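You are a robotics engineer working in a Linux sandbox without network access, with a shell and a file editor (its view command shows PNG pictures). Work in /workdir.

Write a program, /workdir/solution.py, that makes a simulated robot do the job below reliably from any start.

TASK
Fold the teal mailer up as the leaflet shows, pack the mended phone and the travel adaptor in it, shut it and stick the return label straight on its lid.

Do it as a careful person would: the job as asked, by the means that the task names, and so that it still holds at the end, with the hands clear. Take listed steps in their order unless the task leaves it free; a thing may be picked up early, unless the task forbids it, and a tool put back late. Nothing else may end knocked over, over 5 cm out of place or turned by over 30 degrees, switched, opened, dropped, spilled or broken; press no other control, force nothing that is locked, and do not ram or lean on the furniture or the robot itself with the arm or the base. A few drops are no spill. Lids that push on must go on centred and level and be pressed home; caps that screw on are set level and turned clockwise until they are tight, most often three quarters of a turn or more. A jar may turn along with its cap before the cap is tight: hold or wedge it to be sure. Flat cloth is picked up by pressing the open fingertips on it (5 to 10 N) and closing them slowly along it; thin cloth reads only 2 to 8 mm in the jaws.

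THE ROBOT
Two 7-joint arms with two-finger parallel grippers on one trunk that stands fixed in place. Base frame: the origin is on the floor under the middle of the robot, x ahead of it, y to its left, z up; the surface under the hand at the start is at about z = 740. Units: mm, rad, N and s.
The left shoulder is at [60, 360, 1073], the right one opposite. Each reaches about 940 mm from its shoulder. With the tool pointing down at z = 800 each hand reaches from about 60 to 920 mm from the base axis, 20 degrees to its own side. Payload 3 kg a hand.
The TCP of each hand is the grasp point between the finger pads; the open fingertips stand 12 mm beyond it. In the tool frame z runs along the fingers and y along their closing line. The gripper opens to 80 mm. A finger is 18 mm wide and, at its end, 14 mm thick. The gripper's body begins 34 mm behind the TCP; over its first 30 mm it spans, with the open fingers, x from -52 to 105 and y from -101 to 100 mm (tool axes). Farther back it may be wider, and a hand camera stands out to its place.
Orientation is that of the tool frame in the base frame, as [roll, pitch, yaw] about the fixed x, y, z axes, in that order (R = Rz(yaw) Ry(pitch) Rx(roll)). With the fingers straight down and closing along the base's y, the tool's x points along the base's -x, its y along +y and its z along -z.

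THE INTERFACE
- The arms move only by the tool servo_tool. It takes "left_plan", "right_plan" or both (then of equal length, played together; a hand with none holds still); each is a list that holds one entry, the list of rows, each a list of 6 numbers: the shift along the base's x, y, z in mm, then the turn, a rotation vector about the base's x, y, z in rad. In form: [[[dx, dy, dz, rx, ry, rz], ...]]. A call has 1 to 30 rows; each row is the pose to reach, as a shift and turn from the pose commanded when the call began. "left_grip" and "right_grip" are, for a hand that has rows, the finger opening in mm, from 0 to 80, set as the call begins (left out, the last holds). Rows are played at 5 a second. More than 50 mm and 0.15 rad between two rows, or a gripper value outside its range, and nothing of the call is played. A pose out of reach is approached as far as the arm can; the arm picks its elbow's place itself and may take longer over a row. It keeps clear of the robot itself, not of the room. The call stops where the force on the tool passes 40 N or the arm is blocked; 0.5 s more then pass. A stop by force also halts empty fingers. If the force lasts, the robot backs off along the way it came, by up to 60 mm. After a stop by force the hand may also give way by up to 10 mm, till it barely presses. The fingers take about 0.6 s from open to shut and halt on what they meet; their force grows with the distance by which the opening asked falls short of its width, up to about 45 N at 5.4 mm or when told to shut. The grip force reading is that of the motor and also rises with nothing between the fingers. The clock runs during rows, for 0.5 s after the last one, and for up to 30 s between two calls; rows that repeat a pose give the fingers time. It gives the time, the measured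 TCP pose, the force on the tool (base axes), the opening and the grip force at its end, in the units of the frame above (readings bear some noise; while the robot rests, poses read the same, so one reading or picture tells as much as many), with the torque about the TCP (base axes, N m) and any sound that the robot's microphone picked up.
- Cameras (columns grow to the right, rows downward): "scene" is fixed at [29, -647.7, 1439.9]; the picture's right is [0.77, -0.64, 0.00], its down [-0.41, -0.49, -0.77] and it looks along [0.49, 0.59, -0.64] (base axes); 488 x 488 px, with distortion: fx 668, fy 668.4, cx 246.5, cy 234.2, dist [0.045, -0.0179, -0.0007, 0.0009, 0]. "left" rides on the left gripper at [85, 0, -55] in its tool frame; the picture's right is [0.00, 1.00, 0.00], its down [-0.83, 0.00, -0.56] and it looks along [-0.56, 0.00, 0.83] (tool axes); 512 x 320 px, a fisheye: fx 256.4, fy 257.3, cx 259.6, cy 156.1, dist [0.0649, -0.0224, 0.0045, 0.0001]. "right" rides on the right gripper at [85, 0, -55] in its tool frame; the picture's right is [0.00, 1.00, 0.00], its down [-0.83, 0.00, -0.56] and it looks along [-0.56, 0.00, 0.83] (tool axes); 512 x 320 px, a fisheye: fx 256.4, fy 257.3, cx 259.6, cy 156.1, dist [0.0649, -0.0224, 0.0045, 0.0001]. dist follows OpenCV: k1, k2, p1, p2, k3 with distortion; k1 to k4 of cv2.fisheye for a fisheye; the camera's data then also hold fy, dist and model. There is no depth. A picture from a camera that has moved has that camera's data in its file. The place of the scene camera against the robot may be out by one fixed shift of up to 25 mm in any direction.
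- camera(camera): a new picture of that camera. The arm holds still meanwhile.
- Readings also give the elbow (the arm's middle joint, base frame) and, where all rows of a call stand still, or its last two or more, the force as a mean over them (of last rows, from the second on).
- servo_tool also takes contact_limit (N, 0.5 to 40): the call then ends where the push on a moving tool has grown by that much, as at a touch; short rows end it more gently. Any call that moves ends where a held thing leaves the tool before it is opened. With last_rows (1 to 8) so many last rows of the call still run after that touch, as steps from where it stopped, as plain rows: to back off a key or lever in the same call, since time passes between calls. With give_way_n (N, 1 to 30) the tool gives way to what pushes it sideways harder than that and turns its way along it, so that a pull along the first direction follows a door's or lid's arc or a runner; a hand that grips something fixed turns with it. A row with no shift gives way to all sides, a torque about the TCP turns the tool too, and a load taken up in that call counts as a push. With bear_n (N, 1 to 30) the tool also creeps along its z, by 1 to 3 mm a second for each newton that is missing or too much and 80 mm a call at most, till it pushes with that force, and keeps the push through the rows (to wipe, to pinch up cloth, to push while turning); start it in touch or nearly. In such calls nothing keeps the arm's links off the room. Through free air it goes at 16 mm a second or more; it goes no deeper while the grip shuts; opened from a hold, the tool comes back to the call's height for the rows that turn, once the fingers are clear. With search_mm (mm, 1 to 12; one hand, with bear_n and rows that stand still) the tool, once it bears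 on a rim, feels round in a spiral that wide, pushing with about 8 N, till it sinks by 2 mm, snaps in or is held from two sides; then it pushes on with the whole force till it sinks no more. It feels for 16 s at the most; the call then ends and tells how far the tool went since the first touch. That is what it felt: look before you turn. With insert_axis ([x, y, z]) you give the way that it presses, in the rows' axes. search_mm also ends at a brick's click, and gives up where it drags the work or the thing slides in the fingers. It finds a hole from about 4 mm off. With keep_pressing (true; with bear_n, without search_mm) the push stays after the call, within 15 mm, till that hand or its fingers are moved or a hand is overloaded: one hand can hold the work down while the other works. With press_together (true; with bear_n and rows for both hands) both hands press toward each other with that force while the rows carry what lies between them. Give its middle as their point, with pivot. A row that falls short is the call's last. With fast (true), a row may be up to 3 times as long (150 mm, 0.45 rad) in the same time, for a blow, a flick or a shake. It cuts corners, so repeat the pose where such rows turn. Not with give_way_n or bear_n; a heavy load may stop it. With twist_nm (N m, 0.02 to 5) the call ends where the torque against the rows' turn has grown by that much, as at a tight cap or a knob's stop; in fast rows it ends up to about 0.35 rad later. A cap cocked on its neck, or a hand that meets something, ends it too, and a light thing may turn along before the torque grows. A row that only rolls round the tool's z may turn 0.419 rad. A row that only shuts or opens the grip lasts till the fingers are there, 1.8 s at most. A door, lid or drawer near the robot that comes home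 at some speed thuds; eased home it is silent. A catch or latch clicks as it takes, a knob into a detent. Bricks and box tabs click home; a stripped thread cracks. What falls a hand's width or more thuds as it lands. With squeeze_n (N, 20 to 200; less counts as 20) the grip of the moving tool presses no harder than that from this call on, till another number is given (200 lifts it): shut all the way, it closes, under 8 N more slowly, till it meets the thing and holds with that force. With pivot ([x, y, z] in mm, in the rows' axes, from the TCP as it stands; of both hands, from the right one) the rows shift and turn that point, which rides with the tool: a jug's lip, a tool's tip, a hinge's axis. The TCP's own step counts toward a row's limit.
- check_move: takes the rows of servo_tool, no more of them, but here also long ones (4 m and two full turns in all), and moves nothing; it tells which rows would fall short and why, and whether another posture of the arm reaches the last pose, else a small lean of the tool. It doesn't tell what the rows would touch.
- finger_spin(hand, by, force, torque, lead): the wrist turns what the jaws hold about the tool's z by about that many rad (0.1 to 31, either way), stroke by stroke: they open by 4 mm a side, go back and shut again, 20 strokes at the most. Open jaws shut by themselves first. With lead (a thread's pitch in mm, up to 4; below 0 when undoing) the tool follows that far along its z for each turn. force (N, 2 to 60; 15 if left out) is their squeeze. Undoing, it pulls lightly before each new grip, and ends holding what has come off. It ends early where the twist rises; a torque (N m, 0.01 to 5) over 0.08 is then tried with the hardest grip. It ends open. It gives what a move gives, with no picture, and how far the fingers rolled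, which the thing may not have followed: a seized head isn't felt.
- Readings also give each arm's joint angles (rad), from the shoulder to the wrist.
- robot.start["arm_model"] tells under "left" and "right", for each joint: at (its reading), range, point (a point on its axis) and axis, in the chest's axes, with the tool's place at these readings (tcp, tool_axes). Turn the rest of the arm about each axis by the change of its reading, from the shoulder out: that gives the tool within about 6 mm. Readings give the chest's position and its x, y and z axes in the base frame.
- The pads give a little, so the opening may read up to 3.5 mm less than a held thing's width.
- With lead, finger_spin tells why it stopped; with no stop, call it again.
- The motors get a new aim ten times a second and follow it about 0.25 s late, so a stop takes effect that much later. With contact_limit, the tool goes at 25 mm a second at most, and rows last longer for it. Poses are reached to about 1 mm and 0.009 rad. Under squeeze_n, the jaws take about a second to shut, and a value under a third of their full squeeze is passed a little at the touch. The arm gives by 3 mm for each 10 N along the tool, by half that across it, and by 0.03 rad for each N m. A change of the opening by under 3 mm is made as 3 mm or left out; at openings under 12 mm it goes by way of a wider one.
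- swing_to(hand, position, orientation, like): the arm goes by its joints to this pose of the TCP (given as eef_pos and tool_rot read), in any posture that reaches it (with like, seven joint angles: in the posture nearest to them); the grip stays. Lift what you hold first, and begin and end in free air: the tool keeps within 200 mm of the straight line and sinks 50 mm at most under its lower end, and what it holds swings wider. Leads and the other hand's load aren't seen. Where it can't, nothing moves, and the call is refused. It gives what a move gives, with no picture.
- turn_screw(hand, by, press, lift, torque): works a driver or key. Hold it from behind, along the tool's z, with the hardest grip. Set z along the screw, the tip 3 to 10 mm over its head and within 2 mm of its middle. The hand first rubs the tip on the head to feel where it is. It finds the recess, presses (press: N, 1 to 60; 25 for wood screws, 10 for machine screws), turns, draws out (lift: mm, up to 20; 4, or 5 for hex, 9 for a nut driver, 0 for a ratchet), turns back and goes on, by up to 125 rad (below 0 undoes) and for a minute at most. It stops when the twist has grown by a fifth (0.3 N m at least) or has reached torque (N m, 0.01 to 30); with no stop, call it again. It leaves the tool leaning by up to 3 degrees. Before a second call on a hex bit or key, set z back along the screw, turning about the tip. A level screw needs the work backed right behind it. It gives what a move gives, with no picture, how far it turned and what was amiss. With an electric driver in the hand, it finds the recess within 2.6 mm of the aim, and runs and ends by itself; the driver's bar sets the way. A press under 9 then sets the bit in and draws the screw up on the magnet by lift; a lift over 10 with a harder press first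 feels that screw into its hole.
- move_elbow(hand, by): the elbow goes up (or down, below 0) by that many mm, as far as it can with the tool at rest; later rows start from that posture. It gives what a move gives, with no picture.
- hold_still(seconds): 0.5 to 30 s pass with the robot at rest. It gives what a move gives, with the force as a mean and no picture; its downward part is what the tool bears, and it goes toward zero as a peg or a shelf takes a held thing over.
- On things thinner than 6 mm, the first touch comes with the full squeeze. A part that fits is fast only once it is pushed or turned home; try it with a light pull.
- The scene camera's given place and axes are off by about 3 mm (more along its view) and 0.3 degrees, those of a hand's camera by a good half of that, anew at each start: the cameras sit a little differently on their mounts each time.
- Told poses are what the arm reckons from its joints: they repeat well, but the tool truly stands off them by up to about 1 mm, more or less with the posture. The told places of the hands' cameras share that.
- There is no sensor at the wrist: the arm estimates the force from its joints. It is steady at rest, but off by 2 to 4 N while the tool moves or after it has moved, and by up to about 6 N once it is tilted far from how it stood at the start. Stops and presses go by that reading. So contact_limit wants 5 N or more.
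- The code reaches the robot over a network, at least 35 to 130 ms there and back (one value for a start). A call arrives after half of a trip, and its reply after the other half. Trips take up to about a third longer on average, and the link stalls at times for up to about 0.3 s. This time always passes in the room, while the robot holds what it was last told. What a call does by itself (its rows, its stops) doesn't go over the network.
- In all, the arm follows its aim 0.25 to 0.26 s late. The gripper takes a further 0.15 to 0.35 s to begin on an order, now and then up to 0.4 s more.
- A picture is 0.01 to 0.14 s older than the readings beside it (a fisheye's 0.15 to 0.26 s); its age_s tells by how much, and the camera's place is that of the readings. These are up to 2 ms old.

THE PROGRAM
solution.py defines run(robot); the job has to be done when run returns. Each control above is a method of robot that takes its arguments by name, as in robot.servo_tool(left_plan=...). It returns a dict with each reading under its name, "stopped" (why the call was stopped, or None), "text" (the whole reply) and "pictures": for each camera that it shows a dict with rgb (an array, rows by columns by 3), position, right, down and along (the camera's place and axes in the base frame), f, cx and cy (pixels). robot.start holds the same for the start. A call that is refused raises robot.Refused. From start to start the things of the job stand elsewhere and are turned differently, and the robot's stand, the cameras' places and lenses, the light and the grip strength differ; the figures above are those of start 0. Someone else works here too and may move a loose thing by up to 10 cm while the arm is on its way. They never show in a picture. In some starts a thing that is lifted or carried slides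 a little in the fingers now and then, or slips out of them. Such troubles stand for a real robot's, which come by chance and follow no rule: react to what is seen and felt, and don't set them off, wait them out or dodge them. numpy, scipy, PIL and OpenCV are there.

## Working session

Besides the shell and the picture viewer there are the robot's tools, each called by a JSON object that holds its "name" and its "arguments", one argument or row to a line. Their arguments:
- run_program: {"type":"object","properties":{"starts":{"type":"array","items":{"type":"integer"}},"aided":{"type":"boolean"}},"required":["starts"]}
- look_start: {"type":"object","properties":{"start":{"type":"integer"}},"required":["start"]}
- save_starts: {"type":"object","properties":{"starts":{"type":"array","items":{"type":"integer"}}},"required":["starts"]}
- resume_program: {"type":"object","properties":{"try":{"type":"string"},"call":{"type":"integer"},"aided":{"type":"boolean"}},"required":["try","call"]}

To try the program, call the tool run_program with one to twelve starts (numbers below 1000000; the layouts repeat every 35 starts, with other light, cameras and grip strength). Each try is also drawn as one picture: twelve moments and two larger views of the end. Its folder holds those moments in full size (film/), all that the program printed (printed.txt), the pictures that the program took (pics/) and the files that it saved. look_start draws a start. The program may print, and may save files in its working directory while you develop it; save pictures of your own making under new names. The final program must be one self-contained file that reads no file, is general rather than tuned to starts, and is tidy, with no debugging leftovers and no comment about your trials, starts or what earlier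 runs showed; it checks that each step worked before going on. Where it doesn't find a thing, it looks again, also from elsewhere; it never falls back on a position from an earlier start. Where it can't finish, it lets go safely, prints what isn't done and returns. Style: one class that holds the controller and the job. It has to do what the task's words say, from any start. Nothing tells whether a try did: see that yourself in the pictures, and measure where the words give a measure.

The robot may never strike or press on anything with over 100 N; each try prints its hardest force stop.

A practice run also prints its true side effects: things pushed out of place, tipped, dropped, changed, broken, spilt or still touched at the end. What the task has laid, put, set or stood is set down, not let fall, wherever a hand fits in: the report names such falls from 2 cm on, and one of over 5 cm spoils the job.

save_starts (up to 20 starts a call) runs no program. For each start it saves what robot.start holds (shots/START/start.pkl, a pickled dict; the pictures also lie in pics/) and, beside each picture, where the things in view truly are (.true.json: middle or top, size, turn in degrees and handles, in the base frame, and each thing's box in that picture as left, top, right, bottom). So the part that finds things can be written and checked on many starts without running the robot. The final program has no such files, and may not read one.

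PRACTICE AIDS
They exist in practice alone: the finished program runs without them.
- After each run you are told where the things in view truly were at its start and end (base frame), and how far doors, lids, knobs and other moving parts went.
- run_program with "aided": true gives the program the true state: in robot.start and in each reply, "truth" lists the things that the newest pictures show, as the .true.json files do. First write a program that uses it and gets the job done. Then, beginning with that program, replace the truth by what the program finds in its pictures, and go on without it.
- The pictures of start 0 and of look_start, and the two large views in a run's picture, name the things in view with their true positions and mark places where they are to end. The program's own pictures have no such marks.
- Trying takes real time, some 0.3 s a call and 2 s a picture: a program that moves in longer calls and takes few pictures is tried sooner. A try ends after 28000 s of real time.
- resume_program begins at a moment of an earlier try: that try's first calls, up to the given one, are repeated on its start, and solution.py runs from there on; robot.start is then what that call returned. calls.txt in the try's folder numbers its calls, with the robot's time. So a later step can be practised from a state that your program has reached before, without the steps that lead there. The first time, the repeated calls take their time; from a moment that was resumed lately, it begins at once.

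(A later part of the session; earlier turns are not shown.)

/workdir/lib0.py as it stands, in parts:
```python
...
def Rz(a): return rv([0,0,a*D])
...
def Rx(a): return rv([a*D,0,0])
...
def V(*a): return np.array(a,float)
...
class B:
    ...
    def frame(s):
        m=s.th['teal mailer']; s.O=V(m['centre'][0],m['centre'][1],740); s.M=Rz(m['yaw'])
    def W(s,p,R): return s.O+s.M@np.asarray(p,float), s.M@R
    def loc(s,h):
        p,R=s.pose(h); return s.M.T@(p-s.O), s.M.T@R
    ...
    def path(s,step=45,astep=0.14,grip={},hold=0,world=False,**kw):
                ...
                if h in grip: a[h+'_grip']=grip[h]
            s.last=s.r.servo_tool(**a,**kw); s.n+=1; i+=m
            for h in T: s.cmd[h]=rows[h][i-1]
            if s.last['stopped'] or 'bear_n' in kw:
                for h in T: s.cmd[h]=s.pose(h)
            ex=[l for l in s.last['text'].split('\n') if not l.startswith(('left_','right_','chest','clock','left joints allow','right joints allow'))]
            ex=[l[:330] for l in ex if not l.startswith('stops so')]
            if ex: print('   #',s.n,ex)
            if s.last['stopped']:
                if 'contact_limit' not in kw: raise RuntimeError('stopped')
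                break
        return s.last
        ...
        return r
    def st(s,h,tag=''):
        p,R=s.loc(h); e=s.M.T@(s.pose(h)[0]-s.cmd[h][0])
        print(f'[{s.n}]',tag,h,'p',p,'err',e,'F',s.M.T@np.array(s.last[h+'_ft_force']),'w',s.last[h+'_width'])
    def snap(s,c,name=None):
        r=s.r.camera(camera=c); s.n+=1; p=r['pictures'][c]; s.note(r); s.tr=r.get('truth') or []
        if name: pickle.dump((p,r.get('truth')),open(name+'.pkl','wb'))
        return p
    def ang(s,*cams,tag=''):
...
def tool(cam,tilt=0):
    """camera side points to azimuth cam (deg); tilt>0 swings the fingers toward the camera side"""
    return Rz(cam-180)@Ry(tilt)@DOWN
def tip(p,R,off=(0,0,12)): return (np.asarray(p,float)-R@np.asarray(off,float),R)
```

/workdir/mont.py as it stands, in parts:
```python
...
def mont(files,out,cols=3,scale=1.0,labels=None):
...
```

{"name": "run_program", "arguments": {
  "starts": [22],
  "aided": true
}}

```text
start 22: the program ran to its end; ended at 14 s after 10 calls; force stops 0; side effects: none; picture: runs/013_start22/film.png
truly, at the start (base frame, mm): teal mailer middle [492.0, -27.0, 741.0], turned -78.0 degrees; mended phone middle [698.0, 176.0, 748.0], turned -167.0 degrees; teal mailer inside top [496.0, -26.0, 743.0], turned -78.0 degrees; travel adaptor middle [561.0, 293.0, 751.0], turned 45.0 degrees; return label middle [519.0, -379.0, 815.0], turned -78.0 degrees; teal mailer left back ear middle [550.0, 95.0, 741.0], turned to 0.0 degrees (shut 90.0, open 0.0); teal mailer left inner wall middle [454.0, 158.0, 741.0], turned to -0.0 degrees (shut 90.0, open 0.0); teal mailer left lid wing middle [633.0, 105.0, 741.0], turned to 0.0 degrees (shut 90.0, open 0.0); teal mailer left wall top middle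 [461.0, 125.0, 741.0], turned to -0.0 degrees (shut 90.0, open 0.0); teal mailer left outer wall middle [468.0, 91.0, 741.0], turned to -0.0 degrees (shut 90.0, open 0.0); label feeder middle [569.0, -369.0, 777.0], turned -78.0 degrees; teal mailer right inner wall middle [531.0, -212.0, 741.0], turned to -0.0 degrees (shut 90.0, open 0.0); teal mailer right back ear middle [594.0, -115.0, 741.0], turned to 0.0 degrees (shut 90.0, open 0.0); teal mailer right wall top middle [524.0, -178.0, 741.0], turned to -0.0 degrees (shut 90.0, open 0.0); teal mailer right lid wing middle [674.0, -91.0, 741.0], turned to 0.0 degrees (shut 90.0, open 0.0); teal mailer right outer wall middle [517.0, -144.0, 741.0], turned to -0.0 degrees (shut 90.0, open 0.0)
truly, at the end (base frame, mm): teal mailer middle [492.0, -27.0, 741.0], turned -78.0 degrees; mended phone middle [698.0, 176.0, 748.0], turned -167.0 degrees; teal mailer inside top [496.0, -26.0, 743.0], turned -78.0 degrees; travel adaptor middle [561.0, 293.0, 751.0], turned 45.0 degrees; return label middle [519.0, -379.0, 815.0], turned -78.0 degrees; teal mailer front wall middle [411.0, -44.0, 741.0], turned to -0.0 degrees (shut 90.0, open 0.0); teal mailer left front ear middle [390.0, 62.0, 741.0], turned to -0.0 degrees (shut 90.0, open 0.0); teal mailer right front ear middle [435.0, -149.0, 741.0], turned to -0.0 degrees (shut 90.0, open 0.0); teal mailer left outer wall middle [468.0, 91.0, 741.0], turned to -0.0 degrees (shut 90.0, open 0.0); teal mailer right outer wall middle [517.0, -144.0, 741.0], turned to -0.0 degrees (shut 90.0, open 0.0); teal mailer left wall top middle [461.0, 125.0, 741.0], turned to -0.0 degrees (shut 90.0, open 0.0); teal mailer right wall top middle [524.0, -178.0, 741.0], turned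 to -0.0 degrees (shut 90.0, open 0.0); teal mailer back wall middle [574.0, -10.0, 741.0], turned to -0.0 degrees (shut 90.0, open 0.0); teal mailer left inner wall middle [454.0, 158.0, 741.0], turned to -0.0 degrees (shut 90.0, open 0.0); teal mailer left back ear middle [550.0, 95.0, 741.0], turned to 0.0 degrees (shut 90.0, open 0.0); teal mailer right inner wall middle [531.0, -212.0, 741.0], turned to -0.0 degrees (shut 90.0, open 0.0)
truly, parts that move: teal mailer left back ear turns from 90 (shut) to 0 (open) degrees: 0 at the start, 0 to 0 on the way, 0 at the end; teal mailer left inner wall turns from 90 (shut) to 0 (open) degrees: -0 at the start, -0 to -0 on the way, -0 at the end; teal mailer left lid wing turns from 90 (shut) to 0 (open) degrees: 0 at the start, 0 to 0 on the way, 0 at the end; teal mailer left wall top turns from 90 (shut) to 0 (open) degrees: -0 at the start, -0 to -0 on the way, -0 at the end; teal mailer left outer wall turns from 90 (shut) to 0 (open) degrees: -0 at the start, -0 to -0 on the way, -0 at the end; teal mailer right inner wall turns from 90 (shut) to 0 (open) degrees: -0 at the start, -0 to -0 on the way, -0 at the end; teal mailer right back ear turns from 90 (shut) to 0 (open) degrees: 0 at the start, 0 to 0 on the way, 0 at the end; teal mailer right wall top turns from 90 (shut) to 0 (open) degrees: -0 at the start, -0 to -0 on the way, -0 at the end
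ler right inner wall', 'centre': [531.0, -212.0, 741.0], 'handles': [[536.0, -235.0, 741.0]], 'moves': 'turns', 'axis': [-0.98, -0.21, 0.0], 'pivot': [525.0, -182.0, 741.0], 'now': -0.0, 'shut_open': [90.0, 0.0]}, {'name': 'teal mailer right back ear', 'centre': [594.0, -115.0, 741.0], 'handles': [[594.0, -133.0, 741.0]], 'moves': 'turns', 'axis': [-0.98, -0.21, 0.0], 'pivot': [592.0, -93.0, 741.0], 'now': 0.0, 'shut_open': [90.0, 0.0]}, {'name': 'teal mailer right wall top', 'centre': [524.0, -178.0, 741.0], 'moves': 'turns', 'axis': [-0.98, -0.21, 0.0], 'pivot': [523.0, -175.0, 741.0], 'now': -0.0, 'shut_open': [90.0, 0.0]}, {'name': 'teal mailer right lid wing', 'centre': [674.0, -91.0, 741.0], 'handles': [[688.0, -112.0, 741.0]], 'moves': 'turns', 'axis': [-0.98, -0.21, 0.0], 'pivot': [667.0, -69.0, 741.0], 'now': 0.0, 'shut_open': [90.0, 0.0]}, {'name': 'teal mailer right outer wall', 'centre': [517.0, -144.0, 741.0], 'moves': 'turns', 'axis': [-0.98, -0.21, 0.0], 'pivot': [510.0, -113.0, 741.0], 'now': -0.0, 'shut_open': [90.0, 0.0]}], 'pictures': {}}
   # 3 ["right hand out of reach, approached as far as the arm can: row 20 (row 20: the arm would meet the robot's body; short by 6.0 mm and 0.035 rad)"]
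   # 4 ["right hand out of reach, approached as far as the arm can: row 1 (row 1: the arm would meet the robot's body; short by 17.0 mm and 0.122 rad)"]
[4]  left p [-43.6  13.2 139.3] err [-8.6  4.7  4.7] F [-1.  -1.8  1. ] w 0.0
[4]  right p [  -9.4 -138.   135.8] err [25.6 27.  16.3] F [ 0.9  0.2 -2. ] w 0.0
[0.281, 0.667, 0.25, 1.67, 0.368, 1.491, 0.569] [-0.55, -1.045, 1.887, 2.587, 2.855, 0.227, 1.478]
   # 5 ["right hand out of reach, approached as far as the arm can: row 1 (row 1: the arm would meet the robot's body; short by 34.0 mm and 0.0 rad)"]
[5]  left p [-43.8  13.6 110.8] err [-8.8  5.2 88.2] F [-0.7 -1.1  0.8] w 0.0
[5]  right p [  -9.2 -137.9  135.9] err [ 25.8   7.1 150.4] F [ 1.  -0.1 -1.2] w 0.0
[0.286, 0.717, 0.244, 1.663, 0.361, 1.45, 0.553] [-0.55, -1.044, 1.887, 2.587, 2.855, 0.229, 1.477]
   # 6 ['left hand out of reach, approached as far as the arm can: row 19 (row 19: the arm would meet the other arm; short by 10.0 mm and 0.07 rad)']
   # 7 ['left hand out of reach, approached as far as the arm can: row 1 (row 1: the arm would meet the other arm; short by 21.0 mm and 0.14 rad)']
   # 9 ['left hand out of reach, approached as far as the arm can: row 1 (row 1: the arm would meet the other arm; short by 0.0 mm and 0.122 rad)']
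```

```bash
cd /workdir; python3 - <<'E'
s=open('runs/013_start22/printed.txt').read()
import re
for l in s.split('\n')[:2]: print(l[:l.find("'truth'")][:900])
E
cat > e1.py <<'E'
def run(robot):
    b=B(robot)
    b.path(left=([500,200,1150],tool(90,0)),right=([560,-300,1100],tool(180,0)),world=True)
    b.path(left=([520,100,1150],tool(180,50)),world=True); b.snap('left')
    b.path(left=([520,100,1150],tool(180,70)),world=True); b.snap('left')
    b.path(left=([450,300,1000],tool(180,0)),right=([420,-200,900],tool(180,0)),world=True)
    b.path(right=([400,-100,850],tool(130,60)),world=True); b.snap('right')
    b.path(right=([400,-200,900],tool(180,0)),world=True)
    b.path(right=([400,-200,900],tool(80,0)),world=True); b.snap('right')
    b.path(right=([400,-200,900],tool(0,0)),world=True); b.snap('right')
E
cat lib0.py e1.py > solution.py
```

```text
{'stopped': None, 'text': "right hand would fall short: row 1, 2 (row 1: the arm would meet the robot's body; short by 41.0 mm and 0.297 rad; another posture of the arm reaches the last pose)", 'right hand would fall short': "row 1, 2 (row 1: the arm would meet the robot's body; short by 41.0 mm and 0.297 rad; another posture of the arm reaches the last pose)", 
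{'stopped': None, 'text': 'every row is in reach', 'every row is in reach': '', 
```

{"name": "run_program", "arguments": {
  "starts": [13],
  "aided": true
}}

```text
start 13: the program ran to its end; ended at 21 s after 13 calls; force stops 0; side effects: none; picture: runs/014_start13/film.png
truly, at the start (base frame, mm): teal mailer middle [490.0, 217.0, 741.0], turned -48.0 degrees; mended phone middle [644.0, 503.0, 748.0], turned 94.0 degrees; teal mailer inside top [493.0, 220.0, 743.0], turned -48.0 degrees; travel adaptor middle [464.0, 521.0, 751.0], turned -69.0 degrees; return label middle [440.0, -259.0, 815.0], turned -101.0 degrees; teal mailer right inner wall middle [616.0, 77.0, 741.0], turned to -0.0 degrees (shut 90.0, open 0.0); teal mailer right wall top middle [593.0, 102.0, 741.0], turned to -0.0 degrees (shut 90.0, open 0.0); teal mailer right outer wall middle [570.0, 128.0, 741.0], turned to -0.0 degrees (shut 90.0, open 0.0); teal mailer right front ear middle [501.0, 83.0, 741.0], turned to -0.0 degrees (shut 90.0, open 0.0); teal mailer left lid wing middle [545.0, 401.0, 741.0], turned to 0.0 degrees (shut 90.0, open 0.0); teal mailer right back ear middle [622.0, 192.0, 741.0], turned to 0.0 degrees (shut 90.0, open 0.0); teal mailer left back ear middle [478.0, 352.0, 741.0], turned to 0.0 degrees (shut 90.0, open 0.0); teal mailer left inner wall middle [363.0, 357.0, 741.0], turned to -0.0 degrees (shut 90.0, open 0.0); teal mailer left wall top middle [386.0, 332.0, 741.0], turned to -0.0 degrees (shut 90.0, open 0.0); mailer leaflet middle [929.0, 103.0, 873.0], turned -90.0 degrees; teal mailer left outer wall middle [409.0, 306.0, 741.0], turned to -0.0 degrees (shut 90.0, open 0.0)
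truly, at the end (base frame, mm): teal mailer middle [490.0, 217.0, 741.0], turned -48.0 degrees; mended phone middle [644.0, 503.0, 748.0], turned 94.0 degrees; teal mailer inside top [493.0, 220.0, 743.0], turned -48.0 degrees; travel adaptor middle [464.0, 521.0, 751.0], turned -69.0 degrees; return label middle [440.0, -259.0, 815.0], turned -101.0 degrees; label feeder middle [490.0, -269.0, 777.0], turned -101.0 degrees; teal mailer left outer wall middle [409.0, 306.0, 741.0], turned to -0.0 degrees (shut 90.0, open 0.0); teal mailer left back ear middle [478.0, 352.0, 741.0], turned to 0.0 degrees (shut 90.0, open 0.0); teal mailer left inner wall middle [363.0, 357.0, 741.0], turned to -0.0 degrees (shut 90.0, open 0.0); teal mailer back wall middle [551.0, 273.0, 741.0], turned to -0.0 degrees (shut 90.0, open 0.0); teal mailer left front ear middle [357.0, 242.0, 741.0], turned to -0.0 degrees (shut 90.0, open 0.0); teal mailer left lid wing middle [545.0, 401.0, 741.0], turned to 0.0 degrees (shut 90.0, open 0.0); teal mailer front wall middle [428.0, 162.0, 741.0], turned to 0.0 degrees (shut 90.0, open 0.0); teal mailer lid middle [612.0, 327.0, 741.0], turned to -0.0 degrees (shut 90.0, open 0.0); laptop disk middle [518.0, -475.0, 797.0], turned 0.0 degrees; teal mailer right back ear middle [622.0, 192.0, 741.0], turned to 0.0 degrees (shut 90.0, open 0.0)
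truly, parts that move: teal mailer right inner wall turns from 90 (shut) to 0 (open) degrees: -0 at the start, -0 to -0 on the way, -0 at the end; teal mailer right wall top turns from 90 (shut) to 0 (open) degrees: -0 at the start, -0 to -0 on the way, -0 at the end; teal mailer right outer wall turns from 90 (shut) to 0 (open) degrees: -0 at the start, -0 to -0 on the way, -0 at the end; teal mailer right front ear turns from 90 (shut) to 0 (open) degrees: -0 at the start, -0 to -0 on the way, -0 at the end; teal mailer left lid wing turns from 90 (shut) to 0 (open) degrees: 0 at the start, 0 to 0 on the way, 0 at the end; teal mailer right back ear turns from 90 (shut) to 0 (open) degrees: 0 at the start, 0 to 0 on the way, 0 at the end; teal mailer left back ear turns from 90 (shut) to 0 (open) degrees: 0 at the start, 0 to 0 on the way, 0 at the end; teal mailer left inner wall turns from 90 (shut) to 0 (open) degrees: -0 at the start, -0 to -0 on the way, -0 at the end
   # 12 ['right hand out of reach, approached as far as the arm can: row 7 (row 7: joint 2, 7 at its end (1 is at the shoulder); short by 1.0 mm and 0.157 rad)']
```

```bash
cd /workdir; python3 - <<'E'
import glob,mont
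fs=sorted(glob.glob('runs/014_start13/pics/*.png'))[3:]
mont.mont(fs+['shots/13/pics/000_scene.png','shots/14/pics/000_scene.png','shots/19/pics/000_scene.png','shots/4/pics/000_scene.png'],'v/a.png',3,1.0)
E
```

```text
(no output)
```

View /workdir/v/a.png

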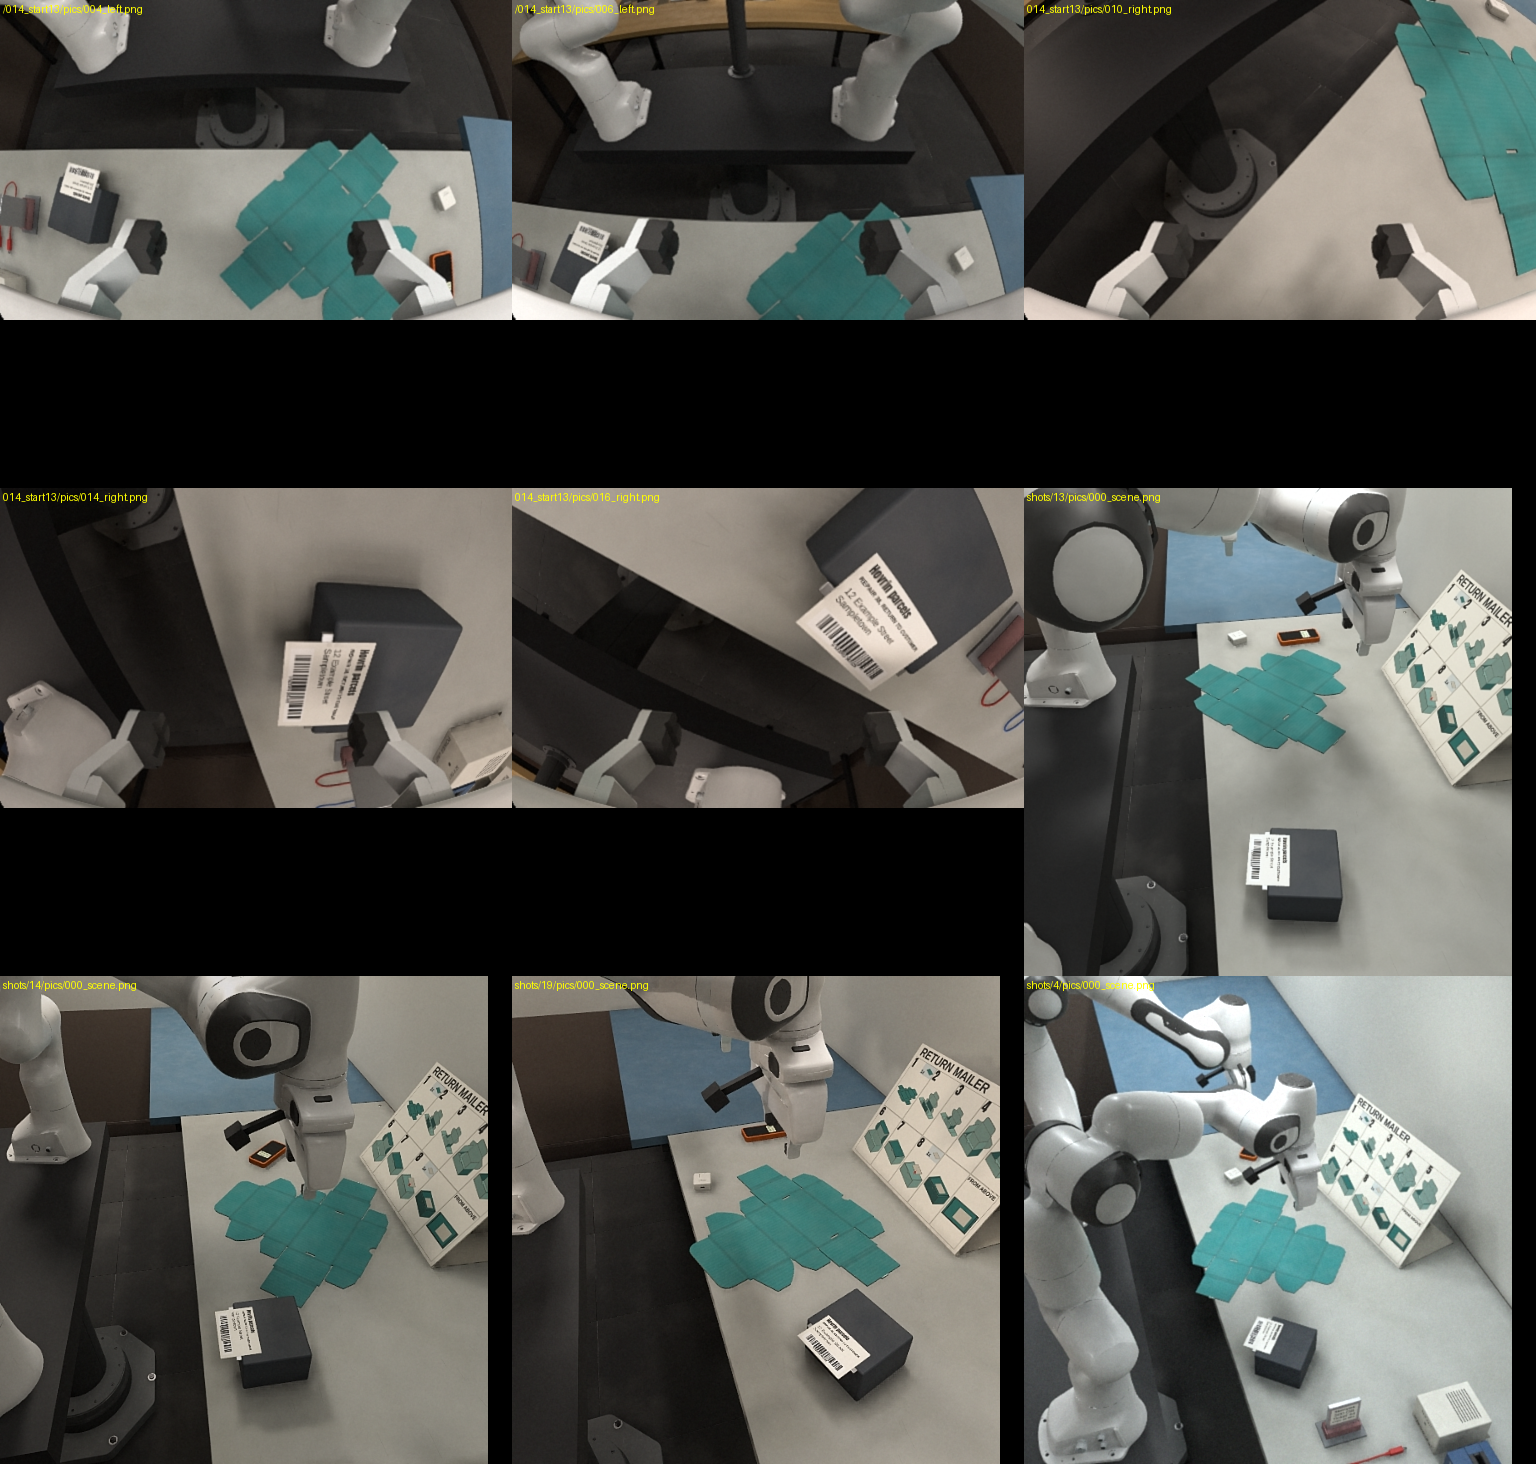

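```bash
cd /workdir; cat > kin.py <<'E'
class Arm:
    def __init__(s,start,h):
        m=start['arm_model'][h]; s.h=h; c=np.array(start['chest position']); A=np.array(start['chest axes']).T
        s.q0=np.array(m['at']); s.lo,s.hi=np.array(m['range']).T
        s.pt=np.array(m['point'])@A.T+c; ax=np.array(m['axis'])@A.T; s.ax=ax/np.linalg.norm(ax,axis=1)[:,None]
        s.tcp=A@np.array(m['tcp'])+c; s.R0=Rot.from_matrix(A@np.array(m['tool_axes']).T).as_matrix()
        s.K=[np.array([[0,-a[2],a[1]],[a[2],0,-a[0]],[-a[1],a[0],0]]) for a in s.ax]; s.K2=[k@k for k in s.K]
    def fk(s,q):
        R=np.eye(3); t=np.zeros(3); P=np.empty((7,3)); A=np.empty((7,3)); d=q-s.q0; sn=np.sin(d); cs=1-np.cos(d)
        for i in range(7):
            P[i]=R@s.pt[i]+t; A[i]=R@s.ax[i]
            R=R@(np.eye(3)+sn[i]*s.K[i]+cs[i]*s.K2[i]); t=P[i]-R@s.pt[i]
        return R@s.tcp+t,R@s.R0,P,A
    def ik(s,p,R,q,n=60,bias=0.0,ref=None):
        q=np.array(q,float); mid=(s.lo+s.hi)/2 if ref is None else ref; span=(s.hi-s.lo)/2
        for i in range(n):
            p1,R1,P,A=s.fk(q); E=R@R1.T
            w=np.array([E[2,1]-E[1,2],E[0,2]-E[2,0],E[1,0]-E[0,1]])/2; sn=np.linalg.norm(w); an=np.arctan2(sn,(np.trace(E)-1)/2)
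            e=np.r_[(p-p1)/400,w*an/max(sn,1e-9)]; er=np.linalg.norm(e)
            if er<1e-3 and (bias==0 or i>=n-10): break
            J=np.vstack([np.cross(A,p1-P).T/400,A.T]); Ji=J.T@np.linalg.inv(J@J.T+2e-3*np.eye(6))
            dq=Ji@e
            if bias and i<n-10:
                u=(q-mid)/span; dq+=(np.eye(7)-Ji@J)@(-bias*(0.3*u+u**5))
            q=np.clip(q+dq*min(1,0.4/np.abs(dq).max()),s.lo+0.02,s.hi-0.02)
        return q,er
    def margin(s,q): return np.minimum(q-s.lo,s.hi-q).min()
    def sols(s,p,R,n=24,seed=0):
        rng=np.random.default_rng(seed); out=[]
        for k in range(n):
            q=s.q0+rng.normal(0,1,7)*np.array([.6,.4,.6,.3,1.2,.6,1.8])
            q,er=s.ik(p,R,np.clip(q,s.lo,s.hi),n=70,bias=0.5)
            if er<2e-3 and all(np.abs(q-o).max()>0.5 for o in out): out.append(q)
        return sorted(out,key=lambda q:-s.margin(q))
E
cat lib0.py kin.py > devlib.py; python3 - <<'E'
from devlib import *
np.set_printoptions(precision=2,suppress=True)
st=pickle.load(open('shots/22/start.pkl','rb'))
A={h:Arm(st,h) for h in('left','right')}
print(A['right'].fk(np.array([-0.55, -1.044, 1.887, 2.587, 2.855, 0.229, 1.477]))[2])
M=Rz(-90)
for O in (V(420,0,740),V(540,0,740)):
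  for cam in (0,180):
    for a in (0,35,90,135):
        R=Rx(90-a)@tool(cam); p=V(35,-51.5-50*np.cos(a*D),1.5+50*np.sin(a*D))
        for q in A['right'].sols(O+M@p,M@R,10)[:2]:
            P=A['right'].fk(q)[2]
            print(O[0],cam,a,q,round(A['right'].margin(q),2),P[3].round(),P[4].round())
E
```

```text
[[  59.73 -360.01 1073.  ]
 [  59.73 -360.01 1073.  ]
 [-173.09 -217.23 1231.85]
 [-143.1  -143.69 1209.73]
 [ 164.47  -28.56  994.21]
 [ 164.47  -28.56  994.21]
 [ 280.57  -76.36  935.69]]
420.0 0 0 [ 1.17  0.87  0.21  2.39 -1.83  1.75  1.64] 0.44 [ 160.  -84. 1215.] [112. -29. 829.]
420.0 0 0 [-0.48 -1.47  2.28  2.45 -0.84  0.52  1.38] 0.26 [-194. -156. 1051.] [112. -51. 828.]
420.0 0 35 [ 0.58  0.48  0.51  2.59 -1.99  1.11  1.32] 0.45 [ 214. -212. 1320.] [207. -57. 959.]
420.0 0 35 [-0.65 -1.23  2.17  2.73  0.06 -0.22  0.23] 0.31 [-150. -117. 1134.] [ 169. -121.  905.]
420.0 0 90 [ 0.4   0.35  0.34  2.53 -0.4   0.3  -0.47] 0.5 [ 216. -265. 1343.] [ 329. -113.  999.]
420.0 0 135 [ 0.29  0.69  0.33  1.96  0.23  1.19 -1.12] 1.04 [ 303. -260. 1267.] [494. -74. 979.]
420.0 0 135 [ 2.66 -1.35 -1.97  1.92 -0.7   1.39 -0.46] 0.21 [ 374. -440. 1112.] [ 523. -114.  951.]
420.0 180 0 [ 1.36  0.85  0.05  2.39 -1.75  1.62 -1.48] 0.65 [ 117.  -74. 1219.] [111. -27. 829.]
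420.0 180 35 [ 0.85  0.44  0.26  2.58 -1.95  1.   -1.78] 0.46 [ 180. -192. 1326.] [207. -53. 959.]
420.0 180 35 [-0.73 -1.28  2.36  2.32  2.27 -0.17  1.28] 0.41 [-140. -104. 1108.] [110.  -9. 820.]
420.0 180 90 [-0.39  0.72  1.04  2.44 -1.19  0.66 -3.09] 0.55 [ 309. -386. 1283.] [ 373. -123.  998.]
420.0 180 90 [ 1.85  0.57 -0.88  2.47  1.01  0.51  1.67] 0.4 [  63. -137. 1312.] [281. -44. 998.]
420.0 180 135 [ 1.1   0.76 -0.54  1.92  0.75  1.42  1.67] 0.41 [ 218. -139. 1254.] [488. -44. 985.]
420.0 180 135 [-0.49  1.36  1.17  1.92 -0.71  1.39 -3.59] 0.06 [ 374. -441. 1109.] [ 523. -114.  950.]
540.0 0 0 [ 0.95  0.87  0.12  2.3  -2.12  1.66  1.55] 0.53 [ 224. -115. 1214.] [232. -37. 829.]
540.0 0 0 [-0.97 -1.39  2.26  2.26 -1.46  0.65  1.74] 0.33 [ -68.  -59. 1079.] [232. -20. 828.]
540.0 0 35 [ 0.37  0.56  0.45  2.4  -2.18  0.99  1.18] 0.63 [ 261. -243. 1302.] [325. -68. 956.]
540.0 0 35 [ 2.26  1.54 -0.94  2.21  2.24  0.1  -1.88] 0.19 [ -92.  -73. 1036.] [230.  -8. 820.]
540.0 0 90 [ 0.34  0.5   0.27  2.24 -0.31  0.44 -0.71] 0.8 [ 260. -265. 1312.] [ 432. -102.  999.]
540.0 0 135 [ 0.3   0.93  0.25  1.47  0.16  1.46 -1.13] 0.8 [ 342. -253. 1198.] [614. -73. 979.]
540.0 0 135 [ 2.83 -1.46 -1.95  1.43 -0.73  1.65 -0.61] 0.04 [ 385. -386. 1079.] [ 635. -107.  959.]
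540.0 180 0 [ 1.29  0.88 -0.17  2.28 -1.97  1.45 -1.5 ] 0.75 [ 155.  -80. 1211.] [231. -29. 829.]
540.0 180 0 [-0.41  1.7   0.81  2.38  2.71  2.11 -2.68] 0.03 [ 365. -427.  977.] [ 232. -114.  781.]
540.0 180 35 [ 0.75  0.51  0.1   2.38 -2.13  0.84 -1.86] 0.65 [ 220. -201. 1309.] [326. -60. 958.]
540.0 180 35 [ 2.19  1.45 -0.93  2.16  2.42  0.02  0.99] 0.27 [ -72.  -61. 1061.] [236.  13. 828.]
540.0 180 90 [ 1.53  0.72 -0.83  2.18  0.93  0.65  1.6 ] 0.48 [ 130. -112. 1273.] [401. -38. 998.]
540.0 180 90 [-0.4   0.89  1.01  2.15 -1.14  0.81 -3.34] 0.31 [ 338. -403. 1238.] [ 471. -121.  998.]
540.0 180 135 [ 0.87  1.   -0.5   1.43  0.7   1.63  1.71] 0.37 [ 287. -153. 1184.] [609. -47. 985.]
```

```bash
cd /workdir; python3 - <<'E'
s=open('lib0.py').read()
s=s.replace("    def st(s,h,tag=''):","""    def swing(s,h,Q,like,world=False):
        p,R=Q if world else s.W(*Q)
        q,er=Arm(s.r.start if 'arm_model' in s.r.start else START,h).ik(p,R,like)
        s.last=s.r.swing_to(hand=h,position=[float(x) for x in p],orientation=[float(x) for x in Rot.from_matrix(R).as_euler('xyz')],like=[float(x) for x in q]); s.n+=1
        s.cmd[h]=(p,R); print('swing',h,np.round(q,2).tolist(),s.last[h+'_joint angles'],s.last['stopped'])
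    def st(s,h,tag=''):""")
s=s.replace("'w',s.last[h+'_width'])","'T',np.round(s.M.T@np.array(s.last[h+'_ft_torque']),2).tolist(),'w',s.last[h+'_width'])")
s=s.replace("if s.last['stopped']:\n","if s.last['stopped'] or 'out of reach' in s.last['text']:\n")
open('lib0.py','w').write(s)
E
cat > e1.py <<'E'
def run(robot):
    b=B(robot); b.frame(); t0=time.time()
    RL=tool(-45,45); X=35; HO=(-9,0,12)
    def G(a,r=55,al=None):
        return V(X,-51.5-r*np.cos(a*D),1.5+r*np.sin(a*D)),Rx(90-(a if al is None else al))@tool(0)
    b.path(left=tip([-65,0,120],RL,HO),grip={'left':0})
    b.path(left=tip([-65,0,8],RL,HO))
    b.path(left=tip([-65,0,-3.5],RL,HO),hold=2,step=1.5); b.st('left')
    R=Rx(55)@tool(0)
    b.swing('right',(V(X,-150,100),R),[0.58,0.48,0.51,2.59,-1.99,1.11,1.32])
    b.path(right=(V(X,-150,10),R),grip={'right':40}); print(b.last['right_joint angles'])
    sg=np.sign(R[2,1]); HK=(0,-sg*20,12)
    P=lambda a,r=48:tip([X,-51.5-r*np.cos(a*D)-1.5*np.sin(a*D),1.5+r*np.sin(a*D)-1.5*np.cos(a*D)],R,HK)
    b.path(right=[tip([X,-135,-16],R,HK),tip([X,-100,-16],R,HK)],step=15); b.st('right'); b.snap('right')
    b.path(right=[P(a) for a in range(-15,21,5)],hold=2); b.st('right',20); b.ang('right')
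    b.path(right=[P(a) for a in range(25,41,5)],hold=2); b.st('right',40); b.ang('right')
    b.path(right=[P(a) for a in range(35,5,-5)],hold=2); b.st('right',10); b.ang('right',tag='back')
    b.path(right=[P(a) for a in range(15,36,5)],hold=2); b.st('right',35)
    # close about the wall
    b.path(right=G(35,60),grip={'right':0},step=7,hold=3); b.st('right','gripped'); b.ang('right')
    b.path(left=tip([-120,50,120],RL,HO),step=20)
    a0=35
    for a,back in ((70,40),(90,55),(120,85),(140,100)):
        b.path(right=[G(x,60) for x in np.arange(a0,a+1,5)],hold=2); b.st('right',a); b.ang('right')
        b.path(right=[G(x,60) for x in np.arange(a,back-1,-5)],hold=2); b.st('right',back); a0=back
        b.path(right=G(back,60),grip={'right':40},hold=4); b.ang('right',tag='open')
        b.path(right=G(back,60),grip={'right':0},hold=4); print(b.last['right_joint angles'])
    b.path(right=G(back,60),grip={'right':60},hold=4)
    robot.hold_still(seconds=20); b.ang('right','scene',tag='later')
    print(time.time()-t0)
E
cat lib0.py kin.py e1.py > solution.py
```

```text
(no output)
```

{"name": "run_program", "arguments": {
  "starts": [22],
  "aided": true
}}

```text
start 22: the program crashed; ended at 48 s after 30 calls; force stops 0; side effects: none; picture: runs/015_start22/film.png
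truly, at the start (base frame, mm): teal mailer middle [492.0, -27.0, 741.0], turned -78.0 degrees; mended phone middle [698.0, 176.0, 748.0], turned -167.0 degrees; teal mailer inside top [496.0, -26.0, 743.0], turned -78.0 degrees; travel adaptor middle [561.0, 293.0, 751.0], turned 45.0 degrees; return label middle [519.0, -379.0, 815.0], turned -78.0 degrees; teal mailer left back ear middle [550.0, 95.0, 741.0], turned to 0.0 degrees (shut 90.0, open 0.0); teal mailer left inner wall middle [454.0, 158.0, 741.0], turned to -0.0 degrees (shut 90.0, open 0.0); teal mailer left lid wing middle [633.0, 105.0, 741.0], turned to 0.0 degrees (shut 90.0, open 0.0); teal mailer left wall top middle [461.0, 125.0, 741.0], turned to -0.0 degrees (shut 90.0, open 0.0); teal mailer left outer wall middle [468.0, 91.0, 741.0], turned to -0.0 degrees (shut 90.0, open 0.0); label feeder middle [569.0, -369.0, 777.0], turned -78.0 degrees; teal mailer right inner wall middle [531.0, -212.0, 741.0], turned to -0.0 degrees (shut 90.0, open 0.0); teal mailer right back ear middle [594.0, -115.0, 741.0], turned to 0.0 degrees (shut 90.0, open 0.0); teal mailer right wall top middle [524.0, -178.0, 741.0], turned to -0.0 degrees (shut 90.0, open 0.0); teal mailer right lid wing middle [674.0, -91.0, 741.0], turned to 0.0 degrees (shut 90.0, open 0.0); teal mailer right outer wall middle [517.0, -144.0, 741.0], turned to -0.0 degrees (shut 90.0, open 0.0)
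truly, at the end (base frame, mm): teal mailer middle [567.0, -14.0, 742.0], turned -77.0 degrees; mended phone middle [725.0, 195.0, 748.0], turned -139.0 degrees; teal mailer inside top [571.0, -13.0, 743.0], turned -77.0 degrees; travel adaptor middle [561.0, 293.0, 751.0], turned 45.0 degrees; teal mailer front wall middle [493.0, -32.0, 760.0], turned to 36.8 degrees (shut 90.0, open 0.0); teal mailer right front ear middle [518.0, -136.0, 759.0], turned to -0.0 degrees (shut 90.0, open 0.0); teal mailer left front ear middle [469.0, 73.0, 759.0], turned to 0.0 degrees (shut 90.0, open 0.0); teal mailer left outer wall middle [540.0, 103.0, 742.0], turned to 0.2 degrees (shut 90.0, open 0.0); teal mailer left wall top middle [532.0, 136.0, 742.0], turned to -0.0 degrees (shut 90.0, open 0.0); teal mailer right outer wall middle [594.0, -131.0, 742.0], turned to 0.1 degrees (shut 90.0, open 0.0); teal mailer left inner wall middle [524.0, 170.0, 742.0], turned to -0.0 degrees (shut 90.0, open 0.0); teal mailer right wall top middle [602.0, -165.0, 742.0], turned to -0.0 degrees (shut 90.0, open 0.0); teal mailer left back ear middle [622.0, 109.0, 742.0], turned to 0.1 degrees (shut 90.0, open 0.0); teal mailer back wall middle [648.0, 4.0, 742.0], turned to -0.6 degrees (shut 90.0, open 0.0); teal mailer right inner wall middle [610.0, -198.0, 742.0], turned to 0.0 degrees (shut 90.0, open 0.0); teal mailer right back ear middle [671.0, -101.0, 742.0], turned to 0.2 degrees (shut 90.0, open 0.0)
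truly, parts that move: teal mailer left back ear turns from 90 (shut) to 0 (open) degrees: 0 at the start, 0 to 0.1 on the way, 0.1 at the end; teal mailer left inner wall turns from 90 (shut) to 0 (open) degrees: -0 at the start, -0 to -0 on the way, -0 at the end; teal mailer left lid wing turns from 90 (shut) to 0 (open) degrees: 0 at the start, 0 to 0.1 on the way, 0.1 at the end; teal mailer left wall top turns from 90 (shut) to 0 (open) degrees: -0 at the start, -0 to -0 on the way, -0 at the end; teal mailer left outer wall turns from 90 (shut) to 0 (open) degrees: -0 at the start, -0 to 0.2 on the way, 0.2 at the end; teal mailer right inner wall turns from 90 (shut) to 0 (open) degrees: -0 at the start, -0 to -0 on the way, 0 at the end; teal mailer right back ear turns from 90 (shut) to 0 (open) degrees: 0 at the start, 0 to 0.2 on the way, 0.2 at the end; teal mailer right wall top turns from 90 (shut) to 0 (open) degrees: -0 at the start, -0 to -0 on the way, -0 at the end
ing right [0.41, 0.1, 0.48, 2.81, -2.31, 0.81, 1.31] [0.503, 0.098, 0.382, 2.805, -2.316, 0.805, 1.321] None
[0.433, 0.487, 0.431, 2.71, -2.447, 1.098, 1.4]
[6]  right p [  35.  -103.3    8. ] err [-0.  -5.   0.7] F [ -0.3 -10.1   6.2] T [-0.07, -0.43, -0.1] w 40.3
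[8] 20 right p [ 36.  -96.8  38.4] err [ 1.  -1.3 -1.4] F [ 3.3 -1.5 -2.7] T [-0.07, -0.21, 0.17] w 40.9
[9]  F=19 | base (array([0.6, 2.9, 1. ]), -77.0, 0)
[10] 40 right p [ 35.8 -89.9  53.1] err [ 0.8 -2.3 -1.4] F [ 3.  -2.5 -1. ] T [0.0, -0.24, 0.06] w 40.9
[11]  F=34 | base (array([0.6, 2.9, 1. ]), -77.0, 0)
[12] 10 right p [ 35.1 -98.   32.2] err [ 0.1 -0.6  0.6] F [ 1.8 -0.3 -1.2] T [0.19, -0.1, 0.38] w 40.1
[13] back F=14 | base (array([0.6, 2.9, 1. ]), -77.0, 0)
[14] 35 right p [ 35.1 -90.7  50.9] err [ 0.1 -0.6 -0.2] F [ 0.8 -1.5 -3.6] T [0.17, -0.31, 0.18] w 40.7
[15] gripped right p [  36.  -100.1   37.3] err [1.  0.6 1.4] F [3.9 0.3 0.4] T [0.24, -0.28, 0.17] w 2.7
[16]  F=33 | base (array([0.8, 3.9, 1. ]), -77.0, 0)
[18] 70 right p [ 34.8 -71.6  58.7] err [-0.2  0.4  0.8] F [0.4 0.3 2.8] T [0.33, -0.05, 0.15] w 3.4
[19]  F=60 | base (array([2.1, 9.8, 2. ]), -78.0, 0)
[20] 40 right p [ 35.  -97.7  40.6] err [-0.  -0.2  0.5] F [-0.2  2.   3.6] T [0.13, -0.27, 0.16] w 2.7
[22] open F=28 | base (array([2. , 4.7, 2. ]), -78.0, 0)
[0.363, 0.384, 0.379, 2.602, -2.452, 0.805, 1.281]
[24] 90 right p [ 33.8 -51.   65. ] err [-1.2  0.5  3.5] F [-0.9  0.9  8. ] T [0.06, -0.03, 0.01] w 4.0
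[25]  F=76 | base (array([ 1. , 14.1,  1. ]), -78.0, 0)
[26] 55 right p [ 34.5 -85.7  51.9] err [-0.5  0.3  1.3] F [-0.2  1.   4.2] T [0.26, 0.05, 0.22] w 2.9
[28] open F=38 | base (array([2.6, 7.6, 2. ]), -78.0, 0)
[0.483, 0.347, 0.155, 2.475, -2.293, 0.384, 1.082]
   # 30 ['stopped in row 16 (right hand): the held thing left the tool; the commanded pose is now the measured one']
Traceback (most recent call last):
  File "solution.py", line 150, in run
    b.path(right=[G(x,60) for x in np.arange(a0,a+1,5)],hold=2); b.st('right',a); b.ang('right')
    ~~~~~~^^^^^^^^^^^^^^^^^^^^^^^^^^^^^^^^^^^^^^^^^^^^^^^^^^^^^
  File "solution.py", line 58, in path
    if 'contact_limit' not in kw: raise RuntimeError('stopped')
                                  ^^^^^^^^^^^^^^^^^^^^^^^^^^^^^
RuntimeError: stopped
```

```bash
cd /workdir; cat runs/015_start22/calls.txt | sed -n 12,16p; cat > e1.py <<'E'
START=pickle.load(open('/workdir/shots/22/start.pkl','rb'))
def run(robot):
    b=B(robot); b.O=V(492,-27,740); b.M=Rz(-77.5); b.O+=b.M@V(0.6,3,0); t0=time.time()
    RL=tool(-45,45); X=30; HO=(-9,0,12)
    def G(a,r=55,al=None):
        return V(X,-51.5-r*np.cos(a*D),1.5+r*np.sin(a*D)),Rx(90-(a if al is None else al))@tool(0)
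    b.path(right=G(33,60),grip={'right':10},step=7,hold=1)
    b.path(right=G(33,35),step=7,hold=1)
    b.path(right=G(33,35),grip={'right':0},hold=4); b.st('right','gripped'); b.ang('right')
    b.path(left=tip([-120,50,120],RL,HO),step=20)
    b.path(left=tip([-220,50,220],RL,HO),step=40)
    a0=35
    for a,back in ((90,60),(105,70),(120,80)):
        b.path(right=[G(x,35) for x in np.arange(a0,a+1,5)],hold=2); b.st('right',a); b.ang('right')
        b.path(right=[G(x,35) for x in np.arange(a,back-1,-5)],hold=2); b.st('right',back); a0=back
        b.path(right=G(back,35),grip={'right':40},hold=4); b.ang('right',tag='open')
        b.path(right=G(back,35),grip={'right':0},hold=4)
    b.path(right=G(back,35),grip={'right':60},hold=4)
    robot.hold_still(seconds=20); b.ang('right','scene',tag='later')
    print(time.time()-t0)
E
cat lib0.py kin.py e1.py > solution.py
```

```text
12 19.0 s servo_tool
13 19.1 s camera
14 21.0 s servo_tool
15 22.8 s servo_tool
16 22.8 s camera
```

{"name": "resume_program", "arguments": {
  "try": "015_start22",
  "call": 14,
  "aided": true
}}

```text
start 22: the program ran to its end; ended at 83 s after 28 calls; force stops 0; side effects: none; picture: runs/016_start22/film.png
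truly, at the start (base frame, mm): teal mailer middle [492.0, -27.0, 741.0], turned -78.0 degrees; mended phone middle [698.0, 176.0, 748.0], turned -167.0 degrees; teal mailer inside top [496.0, -26.0, 743.0], turned -78.0 degrees; travel adaptor middle [561.0, 293.0, 751.0], turned 45.0 degrees; return label middle [519.0, -379.0, 815.0], turned -78.0 degrees; teal mailer left back ear middle [550.0, 95.0, 741.0], turned to 0.0 degrees (shut 90.0, open 0.0); teal mailer left inner wall middle [454.0, 158.0, 741.0], turned to -0.0 degrees (shut 90.0, open 0.0); teal mailer left lid wing middle [633.0, 105.0, 741.0], turned to 0.0 degrees (shut 90.0, open 0.0); teal mailer left wall top middle [461.0, 125.0, 741.0], turned to -0.0 degrees (shut 90.0, open 0.0); teal mailer left outer wall middle [468.0, 91.0, 741.0], turned to -0.0 degrees (shut 90.0, open 0.0); label feeder middle [569.0, -369.0, 777.0], turned -78.0 degrees; teal mailer right inner wall middle [531.0, -212.0, 741.0], turned to -0.0 degrees (shut 90.0, open 0.0); teal mailer right back ear middle [594.0, -115.0, 741.0], turned to 0.0 degrees (shut 90.0, open 0.0); teal mailer right wall top middle [524.0, -178.0, 741.0], turned to -0.0 degrees (shut 90.0, open 0.0); teal mailer right lid wing middle [674.0, -91.0, 741.0], turned to 0.0 degrees (shut 90.0, open 0.0); teal mailer right outer wall middle [517.0, -144.0, 741.0], turned to -0.0 degrees (shut 90.0, open 0.0)
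truly, at the end (base frame, mm): teal mailer middle [500.0, -28.0, 742.0], turned -78.0 degrees; mended phone middle [698.0, 176.0, 748.0], turned -167.0 degrees; teal mailer inside top [504.0, -27.0, 743.0], turned -78.0 degrees; travel adaptor middle [561.0, 293.0, 751.0], turned 45.0 degrees; return label middle [519.0, -379.0, 815.0], turned -78.0 degrees; teal mailer front wall middle [436.0, -42.0, 769.0], turned to 61.7 degrees (shut 90.0, open 0.0); teal mailer right front ear middle [459.0, -147.0, 768.0], turned to -0.0 degrees (shut 90.0, open 0.0); teal mailer right outer wall middle [526.0, -145.0, 742.0], turned to 0.0 degrees (shut 90.0, open 0.0); teal mailer left front ear middle [414.0, 63.0, 768.0], turned to 0.0 degrees (shut 90.0, open 0.0); teal mailer right wall top middle [533.0, -179.0, 742.0], turned to -0.0 degrees (shut 90.0, open 0.0); teal mailer back wall middle [582.0, -10.0, 742.0], turned to 0.1 degrees (shut 90.0, open 0.0); teal mailer left outer wall middle [475.0, 90.0, 742.0], turned to 0.0 degrees (shut 90.0, open 0.0); teal mailer right back ear middle [603.0, -116.0, 742.0], turned to 0.0 degrees (shut 90.0, open 0.0); teal mailer right inner wall middle [540.0, -212.0, 742.0], turned to -0.0 degrees (shut 90.0, open 0.0); teal mailer left wall top middle [468.0, 124.0, 742.0], turned to 0.0 degrees (shut 90.0, open 0.0); teal mailer left back ear middle [557.0, 95.0, 742.0], turned to 0.0 degrees (shut 90.0, open 0.0)
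truly, parts that move: teal mailer left back ear turns from 90 (shut) to 0 (open) degrees: 0 at the start, 0 to 0 on the way, 0 at the end; teal mailer left inner wall turns from 90 (shut) to 0 (open) degrees: -0 at the start, -0 to -0 on the way, -0 at the end; teal mailer left lid wing turns from 90 (shut) to 0 (open) degrees: 0 at the start, 0 to 0 on the way, 0 at the end; teal mailer left wall top turns from 90 (shut) to 0 (open) degrees: -0 at the start, -0 to -0 on the way, 0 at the end; teal mailer left outer wall turns from 90 (shut) to 0 (open) degrees: -0 at the start, -0 to 0.1 on the way, 0 at the end; teal mailer right inner wall turns from 90 (shut) to 0 (open) degrees: -0 at the start, -0 to -0 on the way, -0 at the end; teal mailer right back ear turns from 90 (shut) to 0 (open) degrees: 0 at the start, 0 to 0 on the way, 0 at the end; teal mailer right wall top turns from 90 (shut) to 0 (open) degrees: -0 at the start, -0 to -0 on the way, -0 at the end
[3] gripped right p [ 30.  -82.7  23.1] err [-0.  -1.9  2.5] F [ 0.6 -6.   8.8] T [0.02, -0.47, 0.32] w 2.9
[4]  F=32 | base (array([-0.5,  2.1,  1. ]), -76.0, 0)
[7] 90 right p [ 29.6 -47.6  41.6] err [-0.4  3.9  5.1] F [ 1.4  3.3 11.9] T [-0.03, 0.03, 0.1] w 2.9
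[8]  F=88 | base (array([1.1, 4.8, 1. ]), -77.0, 0)
[9] 60 right p [ 29.8 -67.4  36.1] err [-0.2  1.6  4.3] F [ 1.1  1.2 11.6] T [0.02, 0.15, 0.25] w 2.9
[11] open F=44 | base (array([2.1, 4.6, 2. ]), -77.0, 0)
[13] 105 right p [ 29.6 -38.2  42.3] err [-0.4  4.3  7. ] F [ 1.2  6.  14.5] T [0.01, -0.01, 0.06] w 2.9
[14]  F=103 | base (array([2.1, 4.6, 1. ]), -77.0, 0)
[15] 70 right p [ 29.5 -62.   40.6] err [-0.5  1.4  6.2] F [ 1.6  0.5 14.2] T [0.08, 0.17, 0.12] w 2.9
[17] open F=52 | base (array([1.9, 3.6, 2. ]), -78.0, 0)
[19] 120 right p [ 29.3 -28.8  39.5] err [-0.7  5.2  7.7] F [ 0.3  5.9 18.8] T [-0.26, 0.07, 0.14] w 2.9
[20]  F=120 | base (array([2.4, 1.4, 1. ]), -77.0, 0)
[21] 80 right p [ 29.6 -56.7  44.2] err [-0.4  0.9  8.2] F [ 3.1 -3.5 21.5] T [-0.1, 0.19, 0.05] w 2.9
[23] open F=62 | base (array([2.7, 2.4, 2. ]), -78.0, 0)
[27] later F=62 | base (array([2.1, 4.6, 2. ]), -78.0, 0)
93.60148334503174
```

```bash
cd /workdir; tail -4 runs/016_start22/calls.txt; cat > e1.py <<'E'
START=pickle.load(open('/workdir/shots/22/start.pkl','rb'))
def run(robot):
    b=B(robot); b.O=V(500,-28,740); b.M=Rz(-77.7); t0=time.time()
    X=25; HO=(-9,0,12); RL=tool(-90,30); R=tool(-90)
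    p,R0=b.loc('right')
    b.path(right=(p+V(0,-15,90),R0))
    b.path(right=tip([X,-115,110],R,HO),grip={'right':0})
    b.path(left=tip([X,170,150],RL,HO)); b.path(left=tip([X,170,8],RL,HO)); b.path(left=tip([X,170,-5.5],RL,HO),step=1.5)
    P=lambda a,r=48:tip([X,-51.5-r*np.cos(a*D)-1.5*np.sin(a*D),1.5+r*np.sin(a*D)-1.5*np.cos(a*D)],R,HO)
    b.path(right=tip([X,-100,40],R,HO))
    a0=55
    for a,back in ((120,55),(140,60),(160,65),(175,70),(180,70),(180,70)):
        b.path(right=[P(x) for x in np.arange(a0,a+1,5)],hold=2); b.st('right',a); b.ang('right')
        if a==180 and back==70 and b.n>28: robot.hold_still(seconds=20)
        b.path(right=[P(x) for x in np.arange(a,back-1,-5)],hold=2); a0=back; b.ang('right',tag='back')
    b.ang('right','scene',tag='later')
    print(time.time()-t0)
E
cat lib0.py kin.py e1.py > solution.py
```

```text
39 62.7 s servo_tool
40 83.2 s hold_still
41 83.3 s camera
42 83.3 s camera
```

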